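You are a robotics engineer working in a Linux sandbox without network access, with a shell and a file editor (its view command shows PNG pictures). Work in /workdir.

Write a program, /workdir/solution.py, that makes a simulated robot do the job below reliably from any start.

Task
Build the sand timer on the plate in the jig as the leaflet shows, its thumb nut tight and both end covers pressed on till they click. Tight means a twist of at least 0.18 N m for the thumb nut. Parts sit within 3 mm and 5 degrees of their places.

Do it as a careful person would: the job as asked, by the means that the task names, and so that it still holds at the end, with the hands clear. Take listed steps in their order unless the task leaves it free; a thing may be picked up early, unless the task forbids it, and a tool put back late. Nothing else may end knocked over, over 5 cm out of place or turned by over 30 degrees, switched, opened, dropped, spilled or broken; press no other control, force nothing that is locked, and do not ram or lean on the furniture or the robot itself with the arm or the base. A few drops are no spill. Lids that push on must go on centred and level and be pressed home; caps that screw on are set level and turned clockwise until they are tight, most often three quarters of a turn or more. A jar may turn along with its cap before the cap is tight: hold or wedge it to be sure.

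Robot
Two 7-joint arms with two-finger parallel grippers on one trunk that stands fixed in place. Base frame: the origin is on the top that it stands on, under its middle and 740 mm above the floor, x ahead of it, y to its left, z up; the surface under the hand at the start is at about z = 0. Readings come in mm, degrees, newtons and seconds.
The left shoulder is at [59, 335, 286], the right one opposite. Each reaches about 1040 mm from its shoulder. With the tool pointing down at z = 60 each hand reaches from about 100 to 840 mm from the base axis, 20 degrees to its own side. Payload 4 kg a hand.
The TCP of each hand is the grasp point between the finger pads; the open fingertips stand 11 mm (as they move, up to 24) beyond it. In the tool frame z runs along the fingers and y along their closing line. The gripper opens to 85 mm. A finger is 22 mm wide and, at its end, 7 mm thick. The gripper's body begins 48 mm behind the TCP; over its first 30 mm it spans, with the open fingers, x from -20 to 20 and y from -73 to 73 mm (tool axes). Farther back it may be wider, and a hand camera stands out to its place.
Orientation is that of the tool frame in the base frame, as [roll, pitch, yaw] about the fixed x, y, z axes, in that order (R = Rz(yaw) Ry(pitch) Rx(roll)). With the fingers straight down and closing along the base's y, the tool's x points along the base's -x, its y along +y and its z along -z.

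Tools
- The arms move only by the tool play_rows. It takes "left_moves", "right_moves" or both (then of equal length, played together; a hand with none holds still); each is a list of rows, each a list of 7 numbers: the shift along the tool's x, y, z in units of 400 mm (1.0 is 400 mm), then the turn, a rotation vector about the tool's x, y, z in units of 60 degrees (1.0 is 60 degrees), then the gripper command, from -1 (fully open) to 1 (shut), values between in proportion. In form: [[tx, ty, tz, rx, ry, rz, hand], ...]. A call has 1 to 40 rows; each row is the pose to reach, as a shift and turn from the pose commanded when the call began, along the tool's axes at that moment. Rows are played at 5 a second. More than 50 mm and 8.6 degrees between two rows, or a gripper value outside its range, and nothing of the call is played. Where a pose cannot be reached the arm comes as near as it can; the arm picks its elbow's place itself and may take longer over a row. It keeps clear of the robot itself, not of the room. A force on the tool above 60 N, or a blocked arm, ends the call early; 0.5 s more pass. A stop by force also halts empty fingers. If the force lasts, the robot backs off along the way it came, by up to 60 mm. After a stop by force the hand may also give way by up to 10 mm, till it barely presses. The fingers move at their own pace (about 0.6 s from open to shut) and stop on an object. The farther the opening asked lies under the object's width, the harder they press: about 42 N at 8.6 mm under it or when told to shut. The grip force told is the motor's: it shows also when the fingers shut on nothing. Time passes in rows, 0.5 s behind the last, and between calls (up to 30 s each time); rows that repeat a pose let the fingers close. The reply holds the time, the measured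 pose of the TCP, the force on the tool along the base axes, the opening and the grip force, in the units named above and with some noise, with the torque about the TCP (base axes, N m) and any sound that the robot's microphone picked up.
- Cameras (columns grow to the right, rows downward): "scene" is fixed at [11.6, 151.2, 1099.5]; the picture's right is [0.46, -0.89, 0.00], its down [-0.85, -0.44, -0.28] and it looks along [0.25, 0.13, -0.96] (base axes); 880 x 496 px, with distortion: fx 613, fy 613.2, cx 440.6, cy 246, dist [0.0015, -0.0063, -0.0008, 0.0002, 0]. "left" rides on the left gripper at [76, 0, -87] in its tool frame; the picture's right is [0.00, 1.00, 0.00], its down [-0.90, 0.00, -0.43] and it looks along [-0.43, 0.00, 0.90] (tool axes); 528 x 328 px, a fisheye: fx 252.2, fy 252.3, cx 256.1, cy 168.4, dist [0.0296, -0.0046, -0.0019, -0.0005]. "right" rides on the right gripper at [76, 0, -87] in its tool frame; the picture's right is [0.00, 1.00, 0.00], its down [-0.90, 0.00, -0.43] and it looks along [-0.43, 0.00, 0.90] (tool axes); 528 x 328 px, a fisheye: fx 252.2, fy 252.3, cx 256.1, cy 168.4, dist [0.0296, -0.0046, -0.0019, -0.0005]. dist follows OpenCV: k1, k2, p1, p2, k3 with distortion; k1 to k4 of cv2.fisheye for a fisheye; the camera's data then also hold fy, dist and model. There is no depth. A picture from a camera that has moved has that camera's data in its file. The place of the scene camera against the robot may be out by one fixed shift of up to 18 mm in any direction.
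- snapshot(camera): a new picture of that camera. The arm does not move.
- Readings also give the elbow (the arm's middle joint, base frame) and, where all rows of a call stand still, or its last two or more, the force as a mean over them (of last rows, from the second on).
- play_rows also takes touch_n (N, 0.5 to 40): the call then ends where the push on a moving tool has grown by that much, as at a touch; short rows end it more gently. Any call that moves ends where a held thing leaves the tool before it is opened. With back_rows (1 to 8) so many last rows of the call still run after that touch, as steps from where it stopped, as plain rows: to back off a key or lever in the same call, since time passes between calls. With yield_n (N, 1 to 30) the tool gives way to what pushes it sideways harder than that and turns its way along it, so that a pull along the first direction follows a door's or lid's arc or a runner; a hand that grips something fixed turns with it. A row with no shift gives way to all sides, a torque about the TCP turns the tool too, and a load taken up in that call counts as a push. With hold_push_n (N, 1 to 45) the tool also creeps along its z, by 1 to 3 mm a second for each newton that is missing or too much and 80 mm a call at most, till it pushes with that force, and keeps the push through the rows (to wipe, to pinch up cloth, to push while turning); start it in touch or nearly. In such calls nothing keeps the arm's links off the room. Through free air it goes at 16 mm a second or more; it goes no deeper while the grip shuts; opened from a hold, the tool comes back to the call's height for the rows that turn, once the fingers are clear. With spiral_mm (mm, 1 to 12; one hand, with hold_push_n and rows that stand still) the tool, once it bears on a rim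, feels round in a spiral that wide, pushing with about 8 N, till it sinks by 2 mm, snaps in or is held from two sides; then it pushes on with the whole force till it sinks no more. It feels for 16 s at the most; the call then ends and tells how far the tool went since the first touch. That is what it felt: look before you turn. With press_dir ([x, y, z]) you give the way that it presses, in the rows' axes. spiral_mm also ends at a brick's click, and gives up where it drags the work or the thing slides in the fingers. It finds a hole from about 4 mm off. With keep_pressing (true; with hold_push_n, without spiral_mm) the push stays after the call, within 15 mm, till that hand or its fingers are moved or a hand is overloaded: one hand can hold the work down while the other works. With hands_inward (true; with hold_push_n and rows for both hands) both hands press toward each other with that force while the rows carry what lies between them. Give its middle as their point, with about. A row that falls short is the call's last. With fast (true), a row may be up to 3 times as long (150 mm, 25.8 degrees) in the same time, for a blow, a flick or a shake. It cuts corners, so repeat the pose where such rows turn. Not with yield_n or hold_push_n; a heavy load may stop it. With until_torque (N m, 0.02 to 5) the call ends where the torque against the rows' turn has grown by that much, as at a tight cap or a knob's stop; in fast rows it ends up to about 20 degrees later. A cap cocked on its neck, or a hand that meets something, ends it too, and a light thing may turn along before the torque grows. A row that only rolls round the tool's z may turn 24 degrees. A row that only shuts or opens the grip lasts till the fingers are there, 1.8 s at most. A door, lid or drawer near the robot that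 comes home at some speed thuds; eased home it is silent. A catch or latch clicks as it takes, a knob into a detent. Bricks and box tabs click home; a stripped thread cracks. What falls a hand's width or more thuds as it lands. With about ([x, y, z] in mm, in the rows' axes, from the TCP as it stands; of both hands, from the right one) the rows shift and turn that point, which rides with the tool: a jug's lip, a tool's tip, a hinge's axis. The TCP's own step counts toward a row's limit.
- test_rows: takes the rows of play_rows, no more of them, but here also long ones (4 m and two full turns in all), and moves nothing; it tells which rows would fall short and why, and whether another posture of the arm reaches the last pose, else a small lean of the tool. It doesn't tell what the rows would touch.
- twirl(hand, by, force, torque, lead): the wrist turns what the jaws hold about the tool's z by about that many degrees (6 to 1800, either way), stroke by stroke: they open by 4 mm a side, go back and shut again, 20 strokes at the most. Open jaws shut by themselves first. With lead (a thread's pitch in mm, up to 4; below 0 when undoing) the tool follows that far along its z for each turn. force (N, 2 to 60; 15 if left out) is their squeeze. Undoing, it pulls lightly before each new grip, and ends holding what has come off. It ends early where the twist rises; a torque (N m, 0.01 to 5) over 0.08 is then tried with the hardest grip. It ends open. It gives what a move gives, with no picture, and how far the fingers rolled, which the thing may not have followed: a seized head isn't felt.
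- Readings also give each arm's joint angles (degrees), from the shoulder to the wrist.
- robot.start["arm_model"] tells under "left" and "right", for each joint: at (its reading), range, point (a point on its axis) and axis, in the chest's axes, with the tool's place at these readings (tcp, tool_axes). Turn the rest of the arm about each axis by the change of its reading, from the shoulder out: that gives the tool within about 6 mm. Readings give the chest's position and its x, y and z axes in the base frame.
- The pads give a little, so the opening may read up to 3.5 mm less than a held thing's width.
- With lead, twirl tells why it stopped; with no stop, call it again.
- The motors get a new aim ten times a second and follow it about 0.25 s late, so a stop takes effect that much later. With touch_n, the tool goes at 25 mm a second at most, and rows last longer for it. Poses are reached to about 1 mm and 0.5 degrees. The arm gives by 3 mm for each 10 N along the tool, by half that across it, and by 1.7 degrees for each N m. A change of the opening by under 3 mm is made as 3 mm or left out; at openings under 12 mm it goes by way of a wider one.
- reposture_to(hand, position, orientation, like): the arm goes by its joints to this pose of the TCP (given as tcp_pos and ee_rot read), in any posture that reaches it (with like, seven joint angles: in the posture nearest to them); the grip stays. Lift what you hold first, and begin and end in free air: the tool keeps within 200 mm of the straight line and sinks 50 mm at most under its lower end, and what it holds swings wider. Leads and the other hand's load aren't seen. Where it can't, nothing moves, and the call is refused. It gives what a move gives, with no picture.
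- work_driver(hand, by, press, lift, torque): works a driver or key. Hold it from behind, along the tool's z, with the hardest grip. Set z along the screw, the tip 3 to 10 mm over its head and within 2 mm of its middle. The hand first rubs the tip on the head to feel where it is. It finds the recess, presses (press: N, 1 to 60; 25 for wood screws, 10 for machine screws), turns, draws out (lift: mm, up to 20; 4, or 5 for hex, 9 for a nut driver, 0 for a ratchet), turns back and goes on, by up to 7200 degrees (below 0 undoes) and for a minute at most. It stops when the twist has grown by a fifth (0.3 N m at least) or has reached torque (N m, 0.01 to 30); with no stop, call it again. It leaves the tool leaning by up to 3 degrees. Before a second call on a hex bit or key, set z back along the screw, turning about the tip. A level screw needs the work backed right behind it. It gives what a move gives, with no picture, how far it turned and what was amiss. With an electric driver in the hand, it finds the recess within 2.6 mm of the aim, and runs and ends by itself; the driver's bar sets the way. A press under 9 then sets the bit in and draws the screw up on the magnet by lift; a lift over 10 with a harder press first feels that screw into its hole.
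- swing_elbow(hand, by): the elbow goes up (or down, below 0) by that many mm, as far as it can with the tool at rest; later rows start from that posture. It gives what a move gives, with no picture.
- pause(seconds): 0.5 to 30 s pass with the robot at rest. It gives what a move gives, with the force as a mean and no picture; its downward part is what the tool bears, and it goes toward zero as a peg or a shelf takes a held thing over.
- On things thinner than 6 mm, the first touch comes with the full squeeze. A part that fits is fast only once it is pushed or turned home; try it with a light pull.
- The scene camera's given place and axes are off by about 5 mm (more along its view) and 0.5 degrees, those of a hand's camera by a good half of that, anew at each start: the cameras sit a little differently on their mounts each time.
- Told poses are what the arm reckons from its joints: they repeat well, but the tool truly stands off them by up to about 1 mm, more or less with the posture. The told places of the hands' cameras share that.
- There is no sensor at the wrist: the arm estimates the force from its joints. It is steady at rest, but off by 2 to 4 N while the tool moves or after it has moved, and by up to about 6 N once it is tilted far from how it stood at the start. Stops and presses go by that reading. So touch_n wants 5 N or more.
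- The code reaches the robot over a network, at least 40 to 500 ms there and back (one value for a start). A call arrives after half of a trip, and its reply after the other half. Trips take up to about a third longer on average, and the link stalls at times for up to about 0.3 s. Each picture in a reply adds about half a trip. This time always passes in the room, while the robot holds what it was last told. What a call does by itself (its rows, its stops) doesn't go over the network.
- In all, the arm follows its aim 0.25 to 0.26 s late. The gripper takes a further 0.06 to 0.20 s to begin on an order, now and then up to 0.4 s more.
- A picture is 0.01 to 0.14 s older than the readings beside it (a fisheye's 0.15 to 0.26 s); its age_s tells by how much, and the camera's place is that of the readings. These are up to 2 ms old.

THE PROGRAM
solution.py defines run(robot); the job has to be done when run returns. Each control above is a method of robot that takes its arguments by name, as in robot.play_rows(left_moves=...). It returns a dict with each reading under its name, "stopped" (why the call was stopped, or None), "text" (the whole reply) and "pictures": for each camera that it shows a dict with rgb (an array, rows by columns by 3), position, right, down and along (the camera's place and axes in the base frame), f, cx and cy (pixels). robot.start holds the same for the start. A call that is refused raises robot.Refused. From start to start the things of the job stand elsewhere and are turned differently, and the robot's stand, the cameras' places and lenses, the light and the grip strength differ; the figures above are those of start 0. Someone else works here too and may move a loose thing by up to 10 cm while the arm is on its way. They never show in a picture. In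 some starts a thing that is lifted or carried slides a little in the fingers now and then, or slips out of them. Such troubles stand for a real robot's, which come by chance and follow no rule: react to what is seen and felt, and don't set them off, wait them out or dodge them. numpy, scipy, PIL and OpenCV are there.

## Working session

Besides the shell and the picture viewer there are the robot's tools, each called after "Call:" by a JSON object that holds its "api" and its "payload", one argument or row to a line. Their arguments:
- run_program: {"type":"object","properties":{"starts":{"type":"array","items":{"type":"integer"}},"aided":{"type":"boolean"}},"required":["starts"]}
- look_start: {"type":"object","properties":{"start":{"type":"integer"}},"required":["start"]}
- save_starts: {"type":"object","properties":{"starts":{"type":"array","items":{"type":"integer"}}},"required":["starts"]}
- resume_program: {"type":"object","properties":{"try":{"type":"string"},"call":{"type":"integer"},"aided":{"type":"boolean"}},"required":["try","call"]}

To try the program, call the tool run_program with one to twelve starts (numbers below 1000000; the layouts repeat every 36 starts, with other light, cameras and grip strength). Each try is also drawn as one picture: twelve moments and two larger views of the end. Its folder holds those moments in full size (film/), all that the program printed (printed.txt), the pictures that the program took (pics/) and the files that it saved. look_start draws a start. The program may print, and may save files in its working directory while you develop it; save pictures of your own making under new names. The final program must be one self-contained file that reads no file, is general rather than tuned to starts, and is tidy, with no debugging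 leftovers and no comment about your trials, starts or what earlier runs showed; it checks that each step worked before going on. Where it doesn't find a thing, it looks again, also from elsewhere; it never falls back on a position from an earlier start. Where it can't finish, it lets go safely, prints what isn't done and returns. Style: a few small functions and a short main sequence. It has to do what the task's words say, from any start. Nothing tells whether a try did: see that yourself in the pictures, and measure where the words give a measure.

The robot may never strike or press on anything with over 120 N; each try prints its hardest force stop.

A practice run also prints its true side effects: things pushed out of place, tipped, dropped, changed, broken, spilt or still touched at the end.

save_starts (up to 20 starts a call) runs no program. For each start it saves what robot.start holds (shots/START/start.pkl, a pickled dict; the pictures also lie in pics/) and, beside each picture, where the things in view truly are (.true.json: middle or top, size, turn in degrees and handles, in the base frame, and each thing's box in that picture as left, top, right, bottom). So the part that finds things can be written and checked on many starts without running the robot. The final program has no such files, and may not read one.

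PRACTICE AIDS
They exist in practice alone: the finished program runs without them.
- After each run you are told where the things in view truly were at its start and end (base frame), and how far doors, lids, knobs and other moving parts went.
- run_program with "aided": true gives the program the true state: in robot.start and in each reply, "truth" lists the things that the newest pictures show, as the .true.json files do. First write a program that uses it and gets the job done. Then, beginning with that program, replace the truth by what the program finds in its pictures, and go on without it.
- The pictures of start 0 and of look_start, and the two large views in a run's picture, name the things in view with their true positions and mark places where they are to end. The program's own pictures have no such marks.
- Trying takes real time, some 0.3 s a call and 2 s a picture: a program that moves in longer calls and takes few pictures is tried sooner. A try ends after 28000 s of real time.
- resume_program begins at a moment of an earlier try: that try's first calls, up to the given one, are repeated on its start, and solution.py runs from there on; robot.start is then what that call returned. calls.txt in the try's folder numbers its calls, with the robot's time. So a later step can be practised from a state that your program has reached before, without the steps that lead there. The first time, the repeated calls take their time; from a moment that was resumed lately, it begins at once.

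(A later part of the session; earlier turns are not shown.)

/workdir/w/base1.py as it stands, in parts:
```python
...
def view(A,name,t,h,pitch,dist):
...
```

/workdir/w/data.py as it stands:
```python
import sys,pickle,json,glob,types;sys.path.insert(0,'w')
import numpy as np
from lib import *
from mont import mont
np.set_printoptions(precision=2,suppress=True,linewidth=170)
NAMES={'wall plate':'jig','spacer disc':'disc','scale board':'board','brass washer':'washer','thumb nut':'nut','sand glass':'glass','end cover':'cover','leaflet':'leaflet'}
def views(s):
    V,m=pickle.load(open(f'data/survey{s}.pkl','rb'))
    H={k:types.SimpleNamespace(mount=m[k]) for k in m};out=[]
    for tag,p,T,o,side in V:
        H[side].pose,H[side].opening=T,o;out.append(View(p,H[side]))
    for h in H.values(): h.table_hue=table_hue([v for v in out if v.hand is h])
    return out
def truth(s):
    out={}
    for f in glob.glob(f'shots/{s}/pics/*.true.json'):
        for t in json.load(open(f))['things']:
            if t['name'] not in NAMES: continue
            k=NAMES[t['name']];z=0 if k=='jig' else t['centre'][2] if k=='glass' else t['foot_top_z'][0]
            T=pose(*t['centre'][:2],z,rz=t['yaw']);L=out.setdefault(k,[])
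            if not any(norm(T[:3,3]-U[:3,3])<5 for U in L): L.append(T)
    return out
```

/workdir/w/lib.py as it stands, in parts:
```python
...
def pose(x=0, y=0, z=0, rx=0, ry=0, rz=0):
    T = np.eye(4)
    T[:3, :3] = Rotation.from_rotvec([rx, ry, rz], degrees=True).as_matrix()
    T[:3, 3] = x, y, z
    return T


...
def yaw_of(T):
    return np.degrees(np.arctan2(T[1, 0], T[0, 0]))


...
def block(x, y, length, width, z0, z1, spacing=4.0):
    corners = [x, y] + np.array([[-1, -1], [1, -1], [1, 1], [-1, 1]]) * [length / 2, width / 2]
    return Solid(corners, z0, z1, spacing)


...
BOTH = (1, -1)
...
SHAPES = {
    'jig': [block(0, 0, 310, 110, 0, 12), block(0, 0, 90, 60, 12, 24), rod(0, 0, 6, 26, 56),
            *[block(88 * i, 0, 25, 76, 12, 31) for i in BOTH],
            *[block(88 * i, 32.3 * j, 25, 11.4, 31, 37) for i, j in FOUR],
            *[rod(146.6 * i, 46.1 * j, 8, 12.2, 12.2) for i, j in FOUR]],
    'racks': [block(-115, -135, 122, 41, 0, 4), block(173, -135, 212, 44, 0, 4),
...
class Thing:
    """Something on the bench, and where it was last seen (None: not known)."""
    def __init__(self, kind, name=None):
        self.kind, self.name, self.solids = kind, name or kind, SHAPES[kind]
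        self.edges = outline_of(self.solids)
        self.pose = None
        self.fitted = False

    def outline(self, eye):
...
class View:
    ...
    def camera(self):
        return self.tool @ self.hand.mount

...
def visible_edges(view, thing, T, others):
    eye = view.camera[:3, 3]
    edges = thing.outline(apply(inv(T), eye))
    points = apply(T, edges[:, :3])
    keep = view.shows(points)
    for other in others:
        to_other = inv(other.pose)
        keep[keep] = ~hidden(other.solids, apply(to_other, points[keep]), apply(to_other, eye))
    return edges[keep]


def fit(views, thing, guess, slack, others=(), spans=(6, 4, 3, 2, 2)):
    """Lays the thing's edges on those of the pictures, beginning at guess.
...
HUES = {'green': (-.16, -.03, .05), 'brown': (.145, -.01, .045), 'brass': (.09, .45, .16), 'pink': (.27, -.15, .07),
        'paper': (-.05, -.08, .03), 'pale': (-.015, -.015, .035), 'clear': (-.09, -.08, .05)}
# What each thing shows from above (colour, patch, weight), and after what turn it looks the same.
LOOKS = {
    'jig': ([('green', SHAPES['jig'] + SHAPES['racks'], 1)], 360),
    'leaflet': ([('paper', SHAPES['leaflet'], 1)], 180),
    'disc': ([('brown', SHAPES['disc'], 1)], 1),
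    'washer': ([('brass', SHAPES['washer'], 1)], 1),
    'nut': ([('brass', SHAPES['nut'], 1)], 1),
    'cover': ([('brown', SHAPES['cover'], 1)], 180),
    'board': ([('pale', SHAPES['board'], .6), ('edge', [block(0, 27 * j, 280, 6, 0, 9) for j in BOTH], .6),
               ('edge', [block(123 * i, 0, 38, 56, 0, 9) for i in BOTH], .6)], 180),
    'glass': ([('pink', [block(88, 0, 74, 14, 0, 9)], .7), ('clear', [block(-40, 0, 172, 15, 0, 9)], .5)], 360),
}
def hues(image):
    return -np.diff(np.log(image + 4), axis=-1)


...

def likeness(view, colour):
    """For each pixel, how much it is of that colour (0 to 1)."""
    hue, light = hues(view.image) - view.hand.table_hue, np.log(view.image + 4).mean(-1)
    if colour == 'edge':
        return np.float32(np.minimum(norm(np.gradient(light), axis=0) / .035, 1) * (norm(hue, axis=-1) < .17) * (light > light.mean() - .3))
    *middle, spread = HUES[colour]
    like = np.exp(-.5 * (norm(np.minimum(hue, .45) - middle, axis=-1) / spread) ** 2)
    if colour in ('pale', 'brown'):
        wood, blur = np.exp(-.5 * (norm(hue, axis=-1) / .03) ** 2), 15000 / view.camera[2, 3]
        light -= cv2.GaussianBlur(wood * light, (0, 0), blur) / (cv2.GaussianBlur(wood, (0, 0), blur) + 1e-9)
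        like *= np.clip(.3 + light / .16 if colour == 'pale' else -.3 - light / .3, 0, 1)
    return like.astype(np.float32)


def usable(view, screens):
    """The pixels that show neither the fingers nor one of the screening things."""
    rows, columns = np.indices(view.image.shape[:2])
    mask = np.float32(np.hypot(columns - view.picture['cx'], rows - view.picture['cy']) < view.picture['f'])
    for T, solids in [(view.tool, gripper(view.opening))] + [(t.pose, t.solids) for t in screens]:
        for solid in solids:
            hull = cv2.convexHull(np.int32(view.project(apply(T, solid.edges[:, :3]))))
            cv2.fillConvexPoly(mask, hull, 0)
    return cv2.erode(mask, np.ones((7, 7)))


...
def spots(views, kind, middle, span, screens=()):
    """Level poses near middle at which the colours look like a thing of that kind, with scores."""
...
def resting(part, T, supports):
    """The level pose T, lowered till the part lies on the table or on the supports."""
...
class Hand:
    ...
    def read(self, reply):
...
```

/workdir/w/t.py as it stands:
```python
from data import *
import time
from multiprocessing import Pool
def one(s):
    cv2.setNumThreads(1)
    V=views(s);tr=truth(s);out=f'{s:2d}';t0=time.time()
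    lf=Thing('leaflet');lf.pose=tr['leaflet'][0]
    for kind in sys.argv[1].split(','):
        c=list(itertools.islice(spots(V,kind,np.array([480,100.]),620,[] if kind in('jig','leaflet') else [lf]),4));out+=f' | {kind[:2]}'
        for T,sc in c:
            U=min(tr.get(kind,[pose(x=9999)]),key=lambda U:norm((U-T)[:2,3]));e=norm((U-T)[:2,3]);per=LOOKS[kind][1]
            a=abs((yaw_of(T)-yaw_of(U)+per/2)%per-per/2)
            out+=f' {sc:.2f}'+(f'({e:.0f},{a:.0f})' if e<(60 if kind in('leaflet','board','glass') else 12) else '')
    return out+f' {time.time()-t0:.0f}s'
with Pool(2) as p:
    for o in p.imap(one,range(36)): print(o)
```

```bash
cd /workdir && python3 - <<'E'
s=open('src/c_find.py').read()
a=s.index('def likeness');b=s.index('def usable')
s=s[:a]+'''def likeness(view, colour):
    """For each pixel, how much it is of that colour (up to 1)."""
    hue = (hues(view.image) - view.hand.table_hue) * (view.image.max(-1, keepdims=True) < 248)
    *middle, spread = HUES[colour]
    like = np.exp(-.5 * (norm(np.minimum(hue, .45) - middle, axis=-1) / spread) ** 2)
    if colour in ('pale', 'brown'):
        wood, blur = np.exp(-.5 * (norm(hue, axis=-1) / .03) ** 2), 12000 / view.camera[2, 3]
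        light = np.log(view.image + 4).mean(-1)
        light -= cv2.GaussianBlur(wood * light, (0, 0), blur) / (cv2.GaussianBlur(wood, (0, 0), blur) + 1e-9)
        like *= np.clip(light / .12, -.5, 1) if colour == 'pale' else np.clip(-.3 - light / .3, 0, 1)
    return np.float32(like)


'''+s[b:]
s=s.replace("""    'board': ([('pale', SHAPES['board'], .6), ('edge', [block(0, 27 * j, 280, 6, 0, 9) for j in BOTH], .6),
               ('edge', [block(123 * i, 0, 38, 56, 0, 9) for i in BOTH], .6)], 180),
""","""    'board': ([('pale', SHAPES['board'], 1)], 180),
""").replace("'pale': (-.015, -.015, .035)","'pale': (-.01, -.01, .05)")
open('src/c_find.py','w').write(s)
E
cat src/a_geom.py src/b_things.py src/c_find.py src/d_hand.py src/e_plan.py > w/lib.py
OMP_NUM_THREADS=1 python3 w/t.py board,leaflet | cut -c1-140 | paste - - | cut -c1-200
```

```text
 0 | bo 0.84(4,1) 0.53 0.43 0.40 | le 0.57(4,1) 0.35 0.27 0.20 4s	 1 | bo 0.86(5,1) 0.48 0.44 0.37 | le 0.55(2,2) 0.33 0.31 0.15 4s
 2 | bo 0.81(7,2) 0.52 0.40 0.38 | le 0.61(4,1) 0.27 0.26 0.17 3s	 3 | bo 0.87(3,2) 0.49 0.48 0.46 | le 0.54(10,1) 0.40 0.35 0.17 3s
 4 | bo 0.83(2,2) 0.39 0.37 0.36 | le 0.67(5,1) 0.34 0.34 0.19 4s	 5 | bo 0.87(4,1) 0.44 0.43 0.39 | le 0.70(2,0) 0.37 0.35 0.20 3s
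 6 | bo 0.81(6,2) 0.49 0.48 0.42 | le 0.71(2,0) 0.30 0.30 0.20 3s	 7 | bo 0.80(3,1) 0.45 0.39 0.37 | le 0.69(2,0) 0.30 0.29 0.22 4s
 8 | bo 0.81(3,1) 0.50 0.48 0.34 | le 0.51(2,2) 0.28 0.23 0.14 4s	 9 | bo 0.81(4,1) 0.47 0.46 0.41 | le 0.54(8,3) 0.36 0.33 0.18 4s
10 | bo 0.82(4,1) 0.51 0.47 0.37 | le 0.68(1,2) 0.35 0.32 0.20 3s	11 | bo 0.82(5,0) 0.40 0.37 0.37 | le 0.61(1,2) 0.28 0.27 0.12 3s
12 | bo 0.86(5,1) 0.50 0.40 0.40 | le 0.65(8,1) 0.35 0.30 0.18 4s	13 | bo 0.84(4,1) 0.52 0.44 0.41 | le 0.66(1,1) 0.32 0.30 0.20 4s
14 | bo 0.82(4,2) 0.52 0.43 0.42 | le 0.43(2,1) 0.27 0.25 0.15 4s	15 | bo 0.79(7,1) 0.56 0.47 0.40 | le 0.69(3,0) 0.32 0.30 0.16 4s
16 | bo 0.85(3,2) 0.49 0.49 0.43 | le 0.54(2,1) 0.31 0.25 0.18 4s	17 | bo 0.81(20,0) 0.52 0.43 0.43 | le 0.49(6,1) 0.32 0.26 0.18 4s
18 | bo 0.80(2,0) 0.47 0.42 0.37 | le 0.65(4,0) 0.40 0.35 0.20 3s	19 | bo 0.83(3,2) 0.45 0.43 0.39 | le 0.70(4,2) 0.32 0.25 0.18 3s
20 | bo 0.65(4,1) 0.42 0.37 0.27 | le 0.48(5,2) 0.29 0.26 0.19 3s	21 | bo 0.81(5,1) 0.51 0.48 0.45 | le 0.53(5,3) 0.30 0.28 3s
22 | bo 0.89(7,1) 0.48 0.41 0.39 | le 0.61(3,1) 0.38 0.34 0.17 3s	23 | bo 0.87(3,1) 0.39 0.38 0.38 | le 0.65(4,1) 0.29 0.28 0.17 3s
24 | bo 0.93(6,1) 0.50 0.47 0.45 | le 0.48(14,2) 0.36 0.28 0.16 3s	25 | bo 0.48(5,0) 0.33 0.30 0.30 | le 0.22(2,1) 0.14 0.13 0.13 3s
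26 | bo 0.85(6,0) 0.49 0.42 0.38 | le 0.60(6,1) 0.29 0.25 0.18 3s	27 | bo 0.78(3,0) 0.47 0.40 0.36 | le 0.64(2,0) 0.29 0.26 0.18 3s
28 | bo 0.75(2,1) 0.50 0.50 0.36 | le 0.74(5,1) 0.34 0.32 0.19 3s	29 | bo 0.83(9,2) 0.44 0.43 0.38 | le 0.70(6,1) 0.32 0.31 0.17 3s
30 | bo 0.83(7,0) 0.53 0.39 0.39 | le 0.53(4,3) 0.48 0.31 0.25 3s	31 | bo 0.84(5,1) 0.55 0.42 0.40 | le 0.62(4,0) 0.35 0.30 0.15 3s
32 | bo 0.89(5,1) 0.45 0.42 0.36 | le 0.66(3,1) 0.35 0.34 0.18 3s	33 | bo 0.89(5,0) 0.56 0.48 0.42 | le 0.70(2,2) 0.31 0.31 0.19 2s
34 | bo 0.83(5,1) 0.49 0.47 0.35 | le 0.67(6,1) 0.34 0.30 0.15 3s	35 | bo 0.86(5,1) 0.47 0.43 0.38 | le 0.47 0.38(5,1) 0.33 0.26 3s
```

```bash
cd /workdir && cat >> src/c_find.py <<'E'


def locate(part, views, things, middle, span):
    """The part's likeliest pose within span of middle, or None if the views do not show it."""
    others = [t for t in things if t.pose is not None and t is not part]
    supports = [t for t in others if t.fixed]
    twins = [t for t in others if t.kind in LOOKS and LOOKS[t.kind][0][0][0] == LOOKS[part.kind][0][0][0]]
    found = []
    for T, score in itertools.islice(spots(views, part.kind, middle, span, [t for t in others if t.kind == 'leaflet']), 5):
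        if any(norm((t.pose - T)[:2, 3]) < 15 for t in twins if not t.fixed):
            continue
        for shift in (0, -9, 9, -18, 18) if part.kind == 'board' else (0,):
            guess = resting(part, T @ pose(shift), supports)
            fitted, share, _ = fit(views, part, guess, [6, 6, .5, .1, .1, 4], others, (6, 4, 3, 2))
            found.append((share + score, fitted, share, score))
    found.sort(key=lambda item: -item[0])
    return found
E
python3 - <<'E'
s=open('src/b_things.py').read()
s=s.replace("        self.fitted = False\n","        self.fixed = kind in ('robot', 'leaflet', 'jig', 'racks')\n")
s=s.replace("    for other in others:\n        to_other","    for other in others:\n        if other.kind in ('glass', 'robot'):\n            continue\n        to_other")
open('src/b_things.py','w').write(s)
E
cat src/a_geom.py src/b_things.py src/c_find.py src/d_hand.py src/e_plan.py > w/lib.py
cat > w/t3.py <<'E'
from data import *
import time
from multiprocessing import Pool
def err(kind,T,tr):
    U=min(tr.get(kind,[pose(x=9999)]),key=lambda U:norm((U-T)[:2,3]));per=LOOKS[kind][1]
    return norm((U-T)[:2,3]),abs((yaw_of(T)-yaw_of(U)+per/2)%per-per/2),T[2,3]-U[2,3]
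def one(s):
    cv2.setNumThreads(1)
    V=views(s);tr=truth(s);out=f'{s:2d}';t0=time.time();mid=np.array([480,100.])
    th=[Thing(k) for k in('jig','racks','leaflet')];jig,racks,lf=th
    T=next(spots(V,'jig',mid,620))[0];T=fit(V,jig,T,[8,8,.5,.1,.1,3],spans=(8,6,4,3,2))[0];jig.pose=racks.pose=T
    out+=' jig(%.0f,%.1f)'%err('jig',T,tr)[:2]
    for half in(V[:4],V[4:]):
        _,q,c=fit(half,jig,tr['jig'][0],[.1,.1,.1,.1,.1,.1,2,2,2,.3,.3,.3],spans=(6,4,3,2));half[0].hand.mount=half[0].hand.mount@c
    c=[]
    for T,sc in itertools.islice(spots(V,'leaflet',mid,620),3):
        if (inv(T)@jig.pose)[1,3]>0:T=T@pose(rz=180)
        T,q,_=fit(V,lf,T,[20,20,.5,.1,.1,4],spans=(8,6,4,3,2));c.append((q+sc,T,q))
    c.sort(key=lambda x:-x[0]);lf.pose=c[0][1];out+=' lf(%.0f,%.0f)'%err('leaflet',lf.pose,tr)[:2]+' %.2f/%.2f'%(c[0][0],c[1][0])
    for k in('board','glass','cover','cover','disc','washer','nut'):
        p=Thing(k);f=locate(p,V,th,mid,620);p.pose=f[0][1];th.append(p);e=err(k,p.pose,tr)
        nxt=[x[0] for x in f if norm((x[1]-p.pose)[:2,3])>12 and (k!='cover' or err(k,x[1],tr)[0]>10)]
        out+=f' |{k[:2]} {f[0][2]:.2f} {f[0][0]:.2f}/{(nxt+[0])[0]:.2f}'+('(%.0f,%.0f,%.0f)'%e if e[0]>3 or e[1]>3 or abs(e[2])>2.5 else '')
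    return out.replace('0.','.')
with Pool(2) as p:
    for o in p.imap(one,range(36)): print(o)
E
OMP_NUM_THREADS=1 python3 w/t3.py
```

```text
 0 jig(3,.4) lf(1,0) 1.26/.83 |bo .81 1.66/1.45 |gl .65 1.33/.85 |co .85 1.65/.89 |co .82 1.61/.82 |di .70 1.32/.86 |wa .85 1.50/1.11 |nu .92 1.45/.00
 1 jig(3,.2) lf(0,0) 1.17/.74 |bo .72 1.57/1.42 |gl .60 1.40/.88 |co .89 1.65/.86 |co .86 1.55/.84 |di .74 1.33/.95 |wa .86 1.77/1.35 |nu .93 1.65/.00
 2 jig(1,.3) lf(2,0) 1.29/.77 |bo .73 1.56/1.44 |gl .62 1.38/.93 |co .81 1.57/.89 |co .81 1.54/.89 |di .76 1.41/.87 |wa .82 1.73/1.15 |nu .89 1.46/.00
 3 jig(2,.1) lf(1,0) 1.07/.76 |bo .85 1.71/1.52 |gl .74 1.62/1.12 |co .92 1.66/.85 |co .88 1.60/.85 |di .76 1.43/.91 |wa .92 1.77/1.21 |nu .90 1.58/.00
 4 jig(0,.2) lf(1,0) 1.23/.74 |bo .76 1.57/1.38 |gl .50 1.30/.90(5,0,0) |co .80 1.57/.83 |co .79 1.49/.83 |di .68 1.35/.94 |wa .84 1.55/1.35 |nu .88 1.68/.00
 5 jig(4,.4) lf(1,0) 1.23/.76 |bo .79 1.65/1.45 |gl .48 1.26/.89(1,0,-7) |co .84 1.68/.92 |co .79 1.60/.81 |di .75 1.39/1.09 |wa .92 1.75/1.40 |nu .88 1.67/.00
 6 jig(3,.1) lf(1,0) 1.36/.78 |bo .73 1.54/1.39 |gl .60 1.42/.97 |co .87 1.65/.86 |co .81 1.53/.86 |di .80 1.49/.92 |wa .91 1.79/1.44 |nu .93 1.76/.00
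 7 jig(2,.2) lf(0,0) 1.43/.79 |bo .81 1.62/1.42 |gl .59 1.41/.96 |co .85 1.62/.86 |co .83 1.61/.86 |di .81 1.52/.98 |wa .86 1.75/1.15 |nu .94 1.49/.00
 8 jig(3,.4) lf(1,0) 1.14/.68 |bo .79 1.61/1.43 |gl .54 1.34/1.02 |co .86 1.62/.89 |co .85 1.58/.89 |di .72 1.40/.92 |wa .81 1.68/1.41 |nu .88 1.70/.00
 9 jig(5,.2) lf(0,0) 1.02/.76 |bo .83 1.66/1.50 |gl .59 1.40/1.11(5,1,-6) |co .86 1.64/.93 |co .81 1.55/.93 |di .79 1.44/.95 |wa .87 1.71/1.37 |nu .94 1.71/.00
10 jig(1,.1) lf(0,0) 1.24/.77 |bo .80 1.62/1.44 |gl .61 1.36/.92 |co .85 1.63/.88 |co .82 1.58/.88 |di .74 1.40/.88 |wa .86 1.61/1.12 |nu .90 1.42/.00
11 jig(6,.2) lf(0,0) 1.20/.76 |bo .84 1.67/1.49 |gl .51 1.33/1.00(1,4,-0) |co .80 1.54/1.04 |co .83 1.54/1.04 |di .82 1.53/.94 |wa .92 1.78/1.39 |nu .88 1.66/.00
12 jig(8,.0) lf(2,0) 1.26/.75 |bo .72 1.58/1.45 |gl .59 1.42/1.04 |co .84 1.61/.88 |co .82 1.60/.87 |di .43 1.08/.85(2,0,-7) |wa .68 1.59/1.49(1,0,-7) |nu .93 1.75/.00
13 jig(3,.1) lf(0,0) 1.25/.74 |bo .81 1.65/1.45 |gl .50 1.23/.84 |co .86 1.67/.88 |co .85 1.64/.88 |di .84 1.51/.94 |wa .76 1.47/1.42 |nu .93 1.74/.00
14 jig(2,.1) lf(0,0) .99/.75 |bo .76 1.59/1.43 |gl .51 1.24/.90 |co .81 1.53/.95 |co .79 1.51/.95 |di .74 1.38/.83 |wa .86 1.69/1.27 |nu .95 1.66/.00
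15 jig(3,.1) lf(0,0) 1.32/.77 |bo .80 1.59/1.40 |gl .59 1.22/1.07 |co .89 1.65/.94 |co .87 1.62/.94 |di .72 1.38/.94 |wa .77 1.65/1.41 |nu .95 1.75/.00
16 jig(4,.1) lf(1,0) 1.25/.80 |bo .80 1.65/1.44 |gl .65 1.45/1.08 |co .87 1.65/.99 |co .89 1.64/.99 |di .50 1.23/1.05(9,0,-12) |wa .72 1.30/.98(1,0,-3) |nu .78 1.15/.00
17 jig(4,.1) lf(1,0) 1.14/.74 |bo .80 1.61/1.43 |gl .59 1.28/.85 |co .86 1.63/.79 |co .82 1.60/.79 |di .73 1.37/.88 |wa .89 1.75/1.33 |nu .77 1.48/.00
18 jig(2,.1) lf(1,0) 1.25/.74 |bo .76 1.58/1.45 |gl .59 1.36/.92(1,1,-3) |co .88 1.64/.94 |co .87 1.62/.94 |di .67 1.37/.98(1,0,-3) |wa .75 1.60/1.26(1,0,-3) |nu .94 1.64/.00
19 jig(2,.0) lf(1,0) 1.45/.88 |bo .78 1.61/1.45 |gl .58 1.33/.86(3,3,0) |co .80 1.56/.88 |co .84 1.54/.88 |di .76 1.43/.99 |wa .85 1.76/1.13 |nu .89 1.39/.00
20 jig(6,.1) lf(1,0) 1.17/.78 |bo .69 1.36/1.23 |gl .58 1.11/1.04 |co .74 1.29/.86 |co .77 1.28/.86 |di .69 1.35/.89(1,0,-4) |wa .73 1.62/1.32(1,0,-4) |nu .76 1.43/.00
21 jig(4,.0) lf(1,0) 1.00/.63 |bo .82 1.64/1.43 |gl .63 1.28/.76(3,1,-5) |co .85 1.59/.92 |co .85 1.50/.92 |di .62 1.31/.94(2,0,-4) |wa .62 1.21/.74(120,0,-13) |nu .47 .59/.00(120,0,9)
22 jig(2,.1) lf(1,0) 1.22/.82 |bo .84 1.73/1.58 |gl .74 1.48/1.06 |co .85 1.57/.86 |co .80 1.56/.86 |di .66 1.33/.93(1,0,-4) |wa .71 1.56/1.40(1,0,-4) |nu .90 1.74/.00
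23 jig(6,.0) lf(1,0) 1.36/.83 |bo .84 1.73/1.56 |gl .56 1.35/.92(2,0,-4) |co .88 1.61/.86 |co .86 1.57/.86 |di .63 1.28/.92(0,0,-5) |wa .71 1.60/1.47(1,0,-5) |nu .92 1.74/.00
24 jig(6,.1) lf(1,1) 1.03/.80 |bo .82 1.76/1.54 |gl .63 1.44/.92(4,3,-1) |co .89 1.67/.90 |co .82 1.56/.90 |di .79 1.45/1.05 |wa .94 1.58/1.08 |nu .91 1.38/.00
25 jig(4,.1) lf(1,0) .85/.36 |bo .81 1.28/1.03 |gl .58 1.27/.86 |co .84 1.49/.85 |co .88 1.29/.85 |di .86 1.46/.89 |wa .87 1.52/1.04 |nu .92 1.29/.00
26 jig(5,.1) lf(0,0) 1.31/.80 |bo .82 1.68/1.55 |gl .59 1.23/.87 |co .86 1.63/.97 |co .89 1.60/.97 |di .63 1.32/.91(1,0,-4) |wa .79 1.67/1.38(1,0,-4) |nu .90 1.66/.00
27 jig(1,.4) lf(1,1) 1.34/.75 |bo .82 1.59/1.41 |gl .62 1.27/1.01 |co .89 1.61/.85 |co .79 1.56/.85 |di .77 1.42/.92(1,0,3) |wa .74 1.66/1.41(1,0,3) |nu .93 1.72/.00
28 jig(7,.3) lf(1,0) 1.38/.77 |bo .79 1.56/1.35 |gl .56 1.32/.93 |co .86 1.65/.89 |co .82 1.57/.89 |di .83 1.51/1.01 |wa .88 1.79/1.32 |nu .94 1.67/.00
29 jig(7,.0) lf(0,1) 1.38/.78 |bo .76 1.58/1.41 |gl .71 1.51/.91 |co .89 1.65/.89 |co .90 1.65/.89 |di .85 1.52/.98 |wa .90 1.57/1.06 |nu .91 1.37/.00
30 jig(2,.0) lf(0,0) 1.02/.85 |bo .78 1.61/1.42 |gl .59 1.35/.88 |co .85 1.63/.92 |co .82 1.58/.92 |di .81 1.48/1.06 |wa .92 1.79/1.34 |nu .95 1.70/.00
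31 jig(2,.8) lf(2,1) 1.22/.78 |bo .73 1.57/1.42 |gl .60 1.35/.96(2,2,-4) |co .82 1.54/.97 |co .81 1.50/.97 |di .66 1.33/.90(1,0,-3) |wa .83 1.71/1.46 |nu .85 1.67/.00
32 jig(3,.1) lf(1,0) 1.27/.79 |bo .77 1.67/1.48 |gl .54 1.34/.94 |co .88 1.66/.83 |co .87 1.64/.83 |di .77 1.43/.93 |wa .65 1.46/1.44(341,0,-13) |nu .49 1.05/.00(341,0,12)
33 jig(2,.9) lf(0,1) 1.29/.72 |bo .80 1.68/1.47 |gl .52 1.31/.92 |co .86 1.67/.92 |co .86 1.65/.92 |di .49 1.11/.88(5,0,-7) |wa .85 1.77/1.43 |nu .94 1.75/.00
34 jig(6,.1) lf(1,0) 1.27/.81 |bo .78 1.61/1.39 |gl .63 1.37/.87 |co .85 1.62/.90 |co .80 1.54/.90 |di .75 1.44/.94 |wa .86 1.67/1.41 |nu .90 1.70/.00
35 jig(1,.1) lf(1,0) .92/.80 |bo .76 1.64/1.43 |gl .52 1.34/.90(5,1,0) |co .82 1.60/.87 |co .74 1.52/.87 |di .70 1.33/.92(1,0,-3) |wa .88 1.71/1.51 |nu .94 1.78/.00
```

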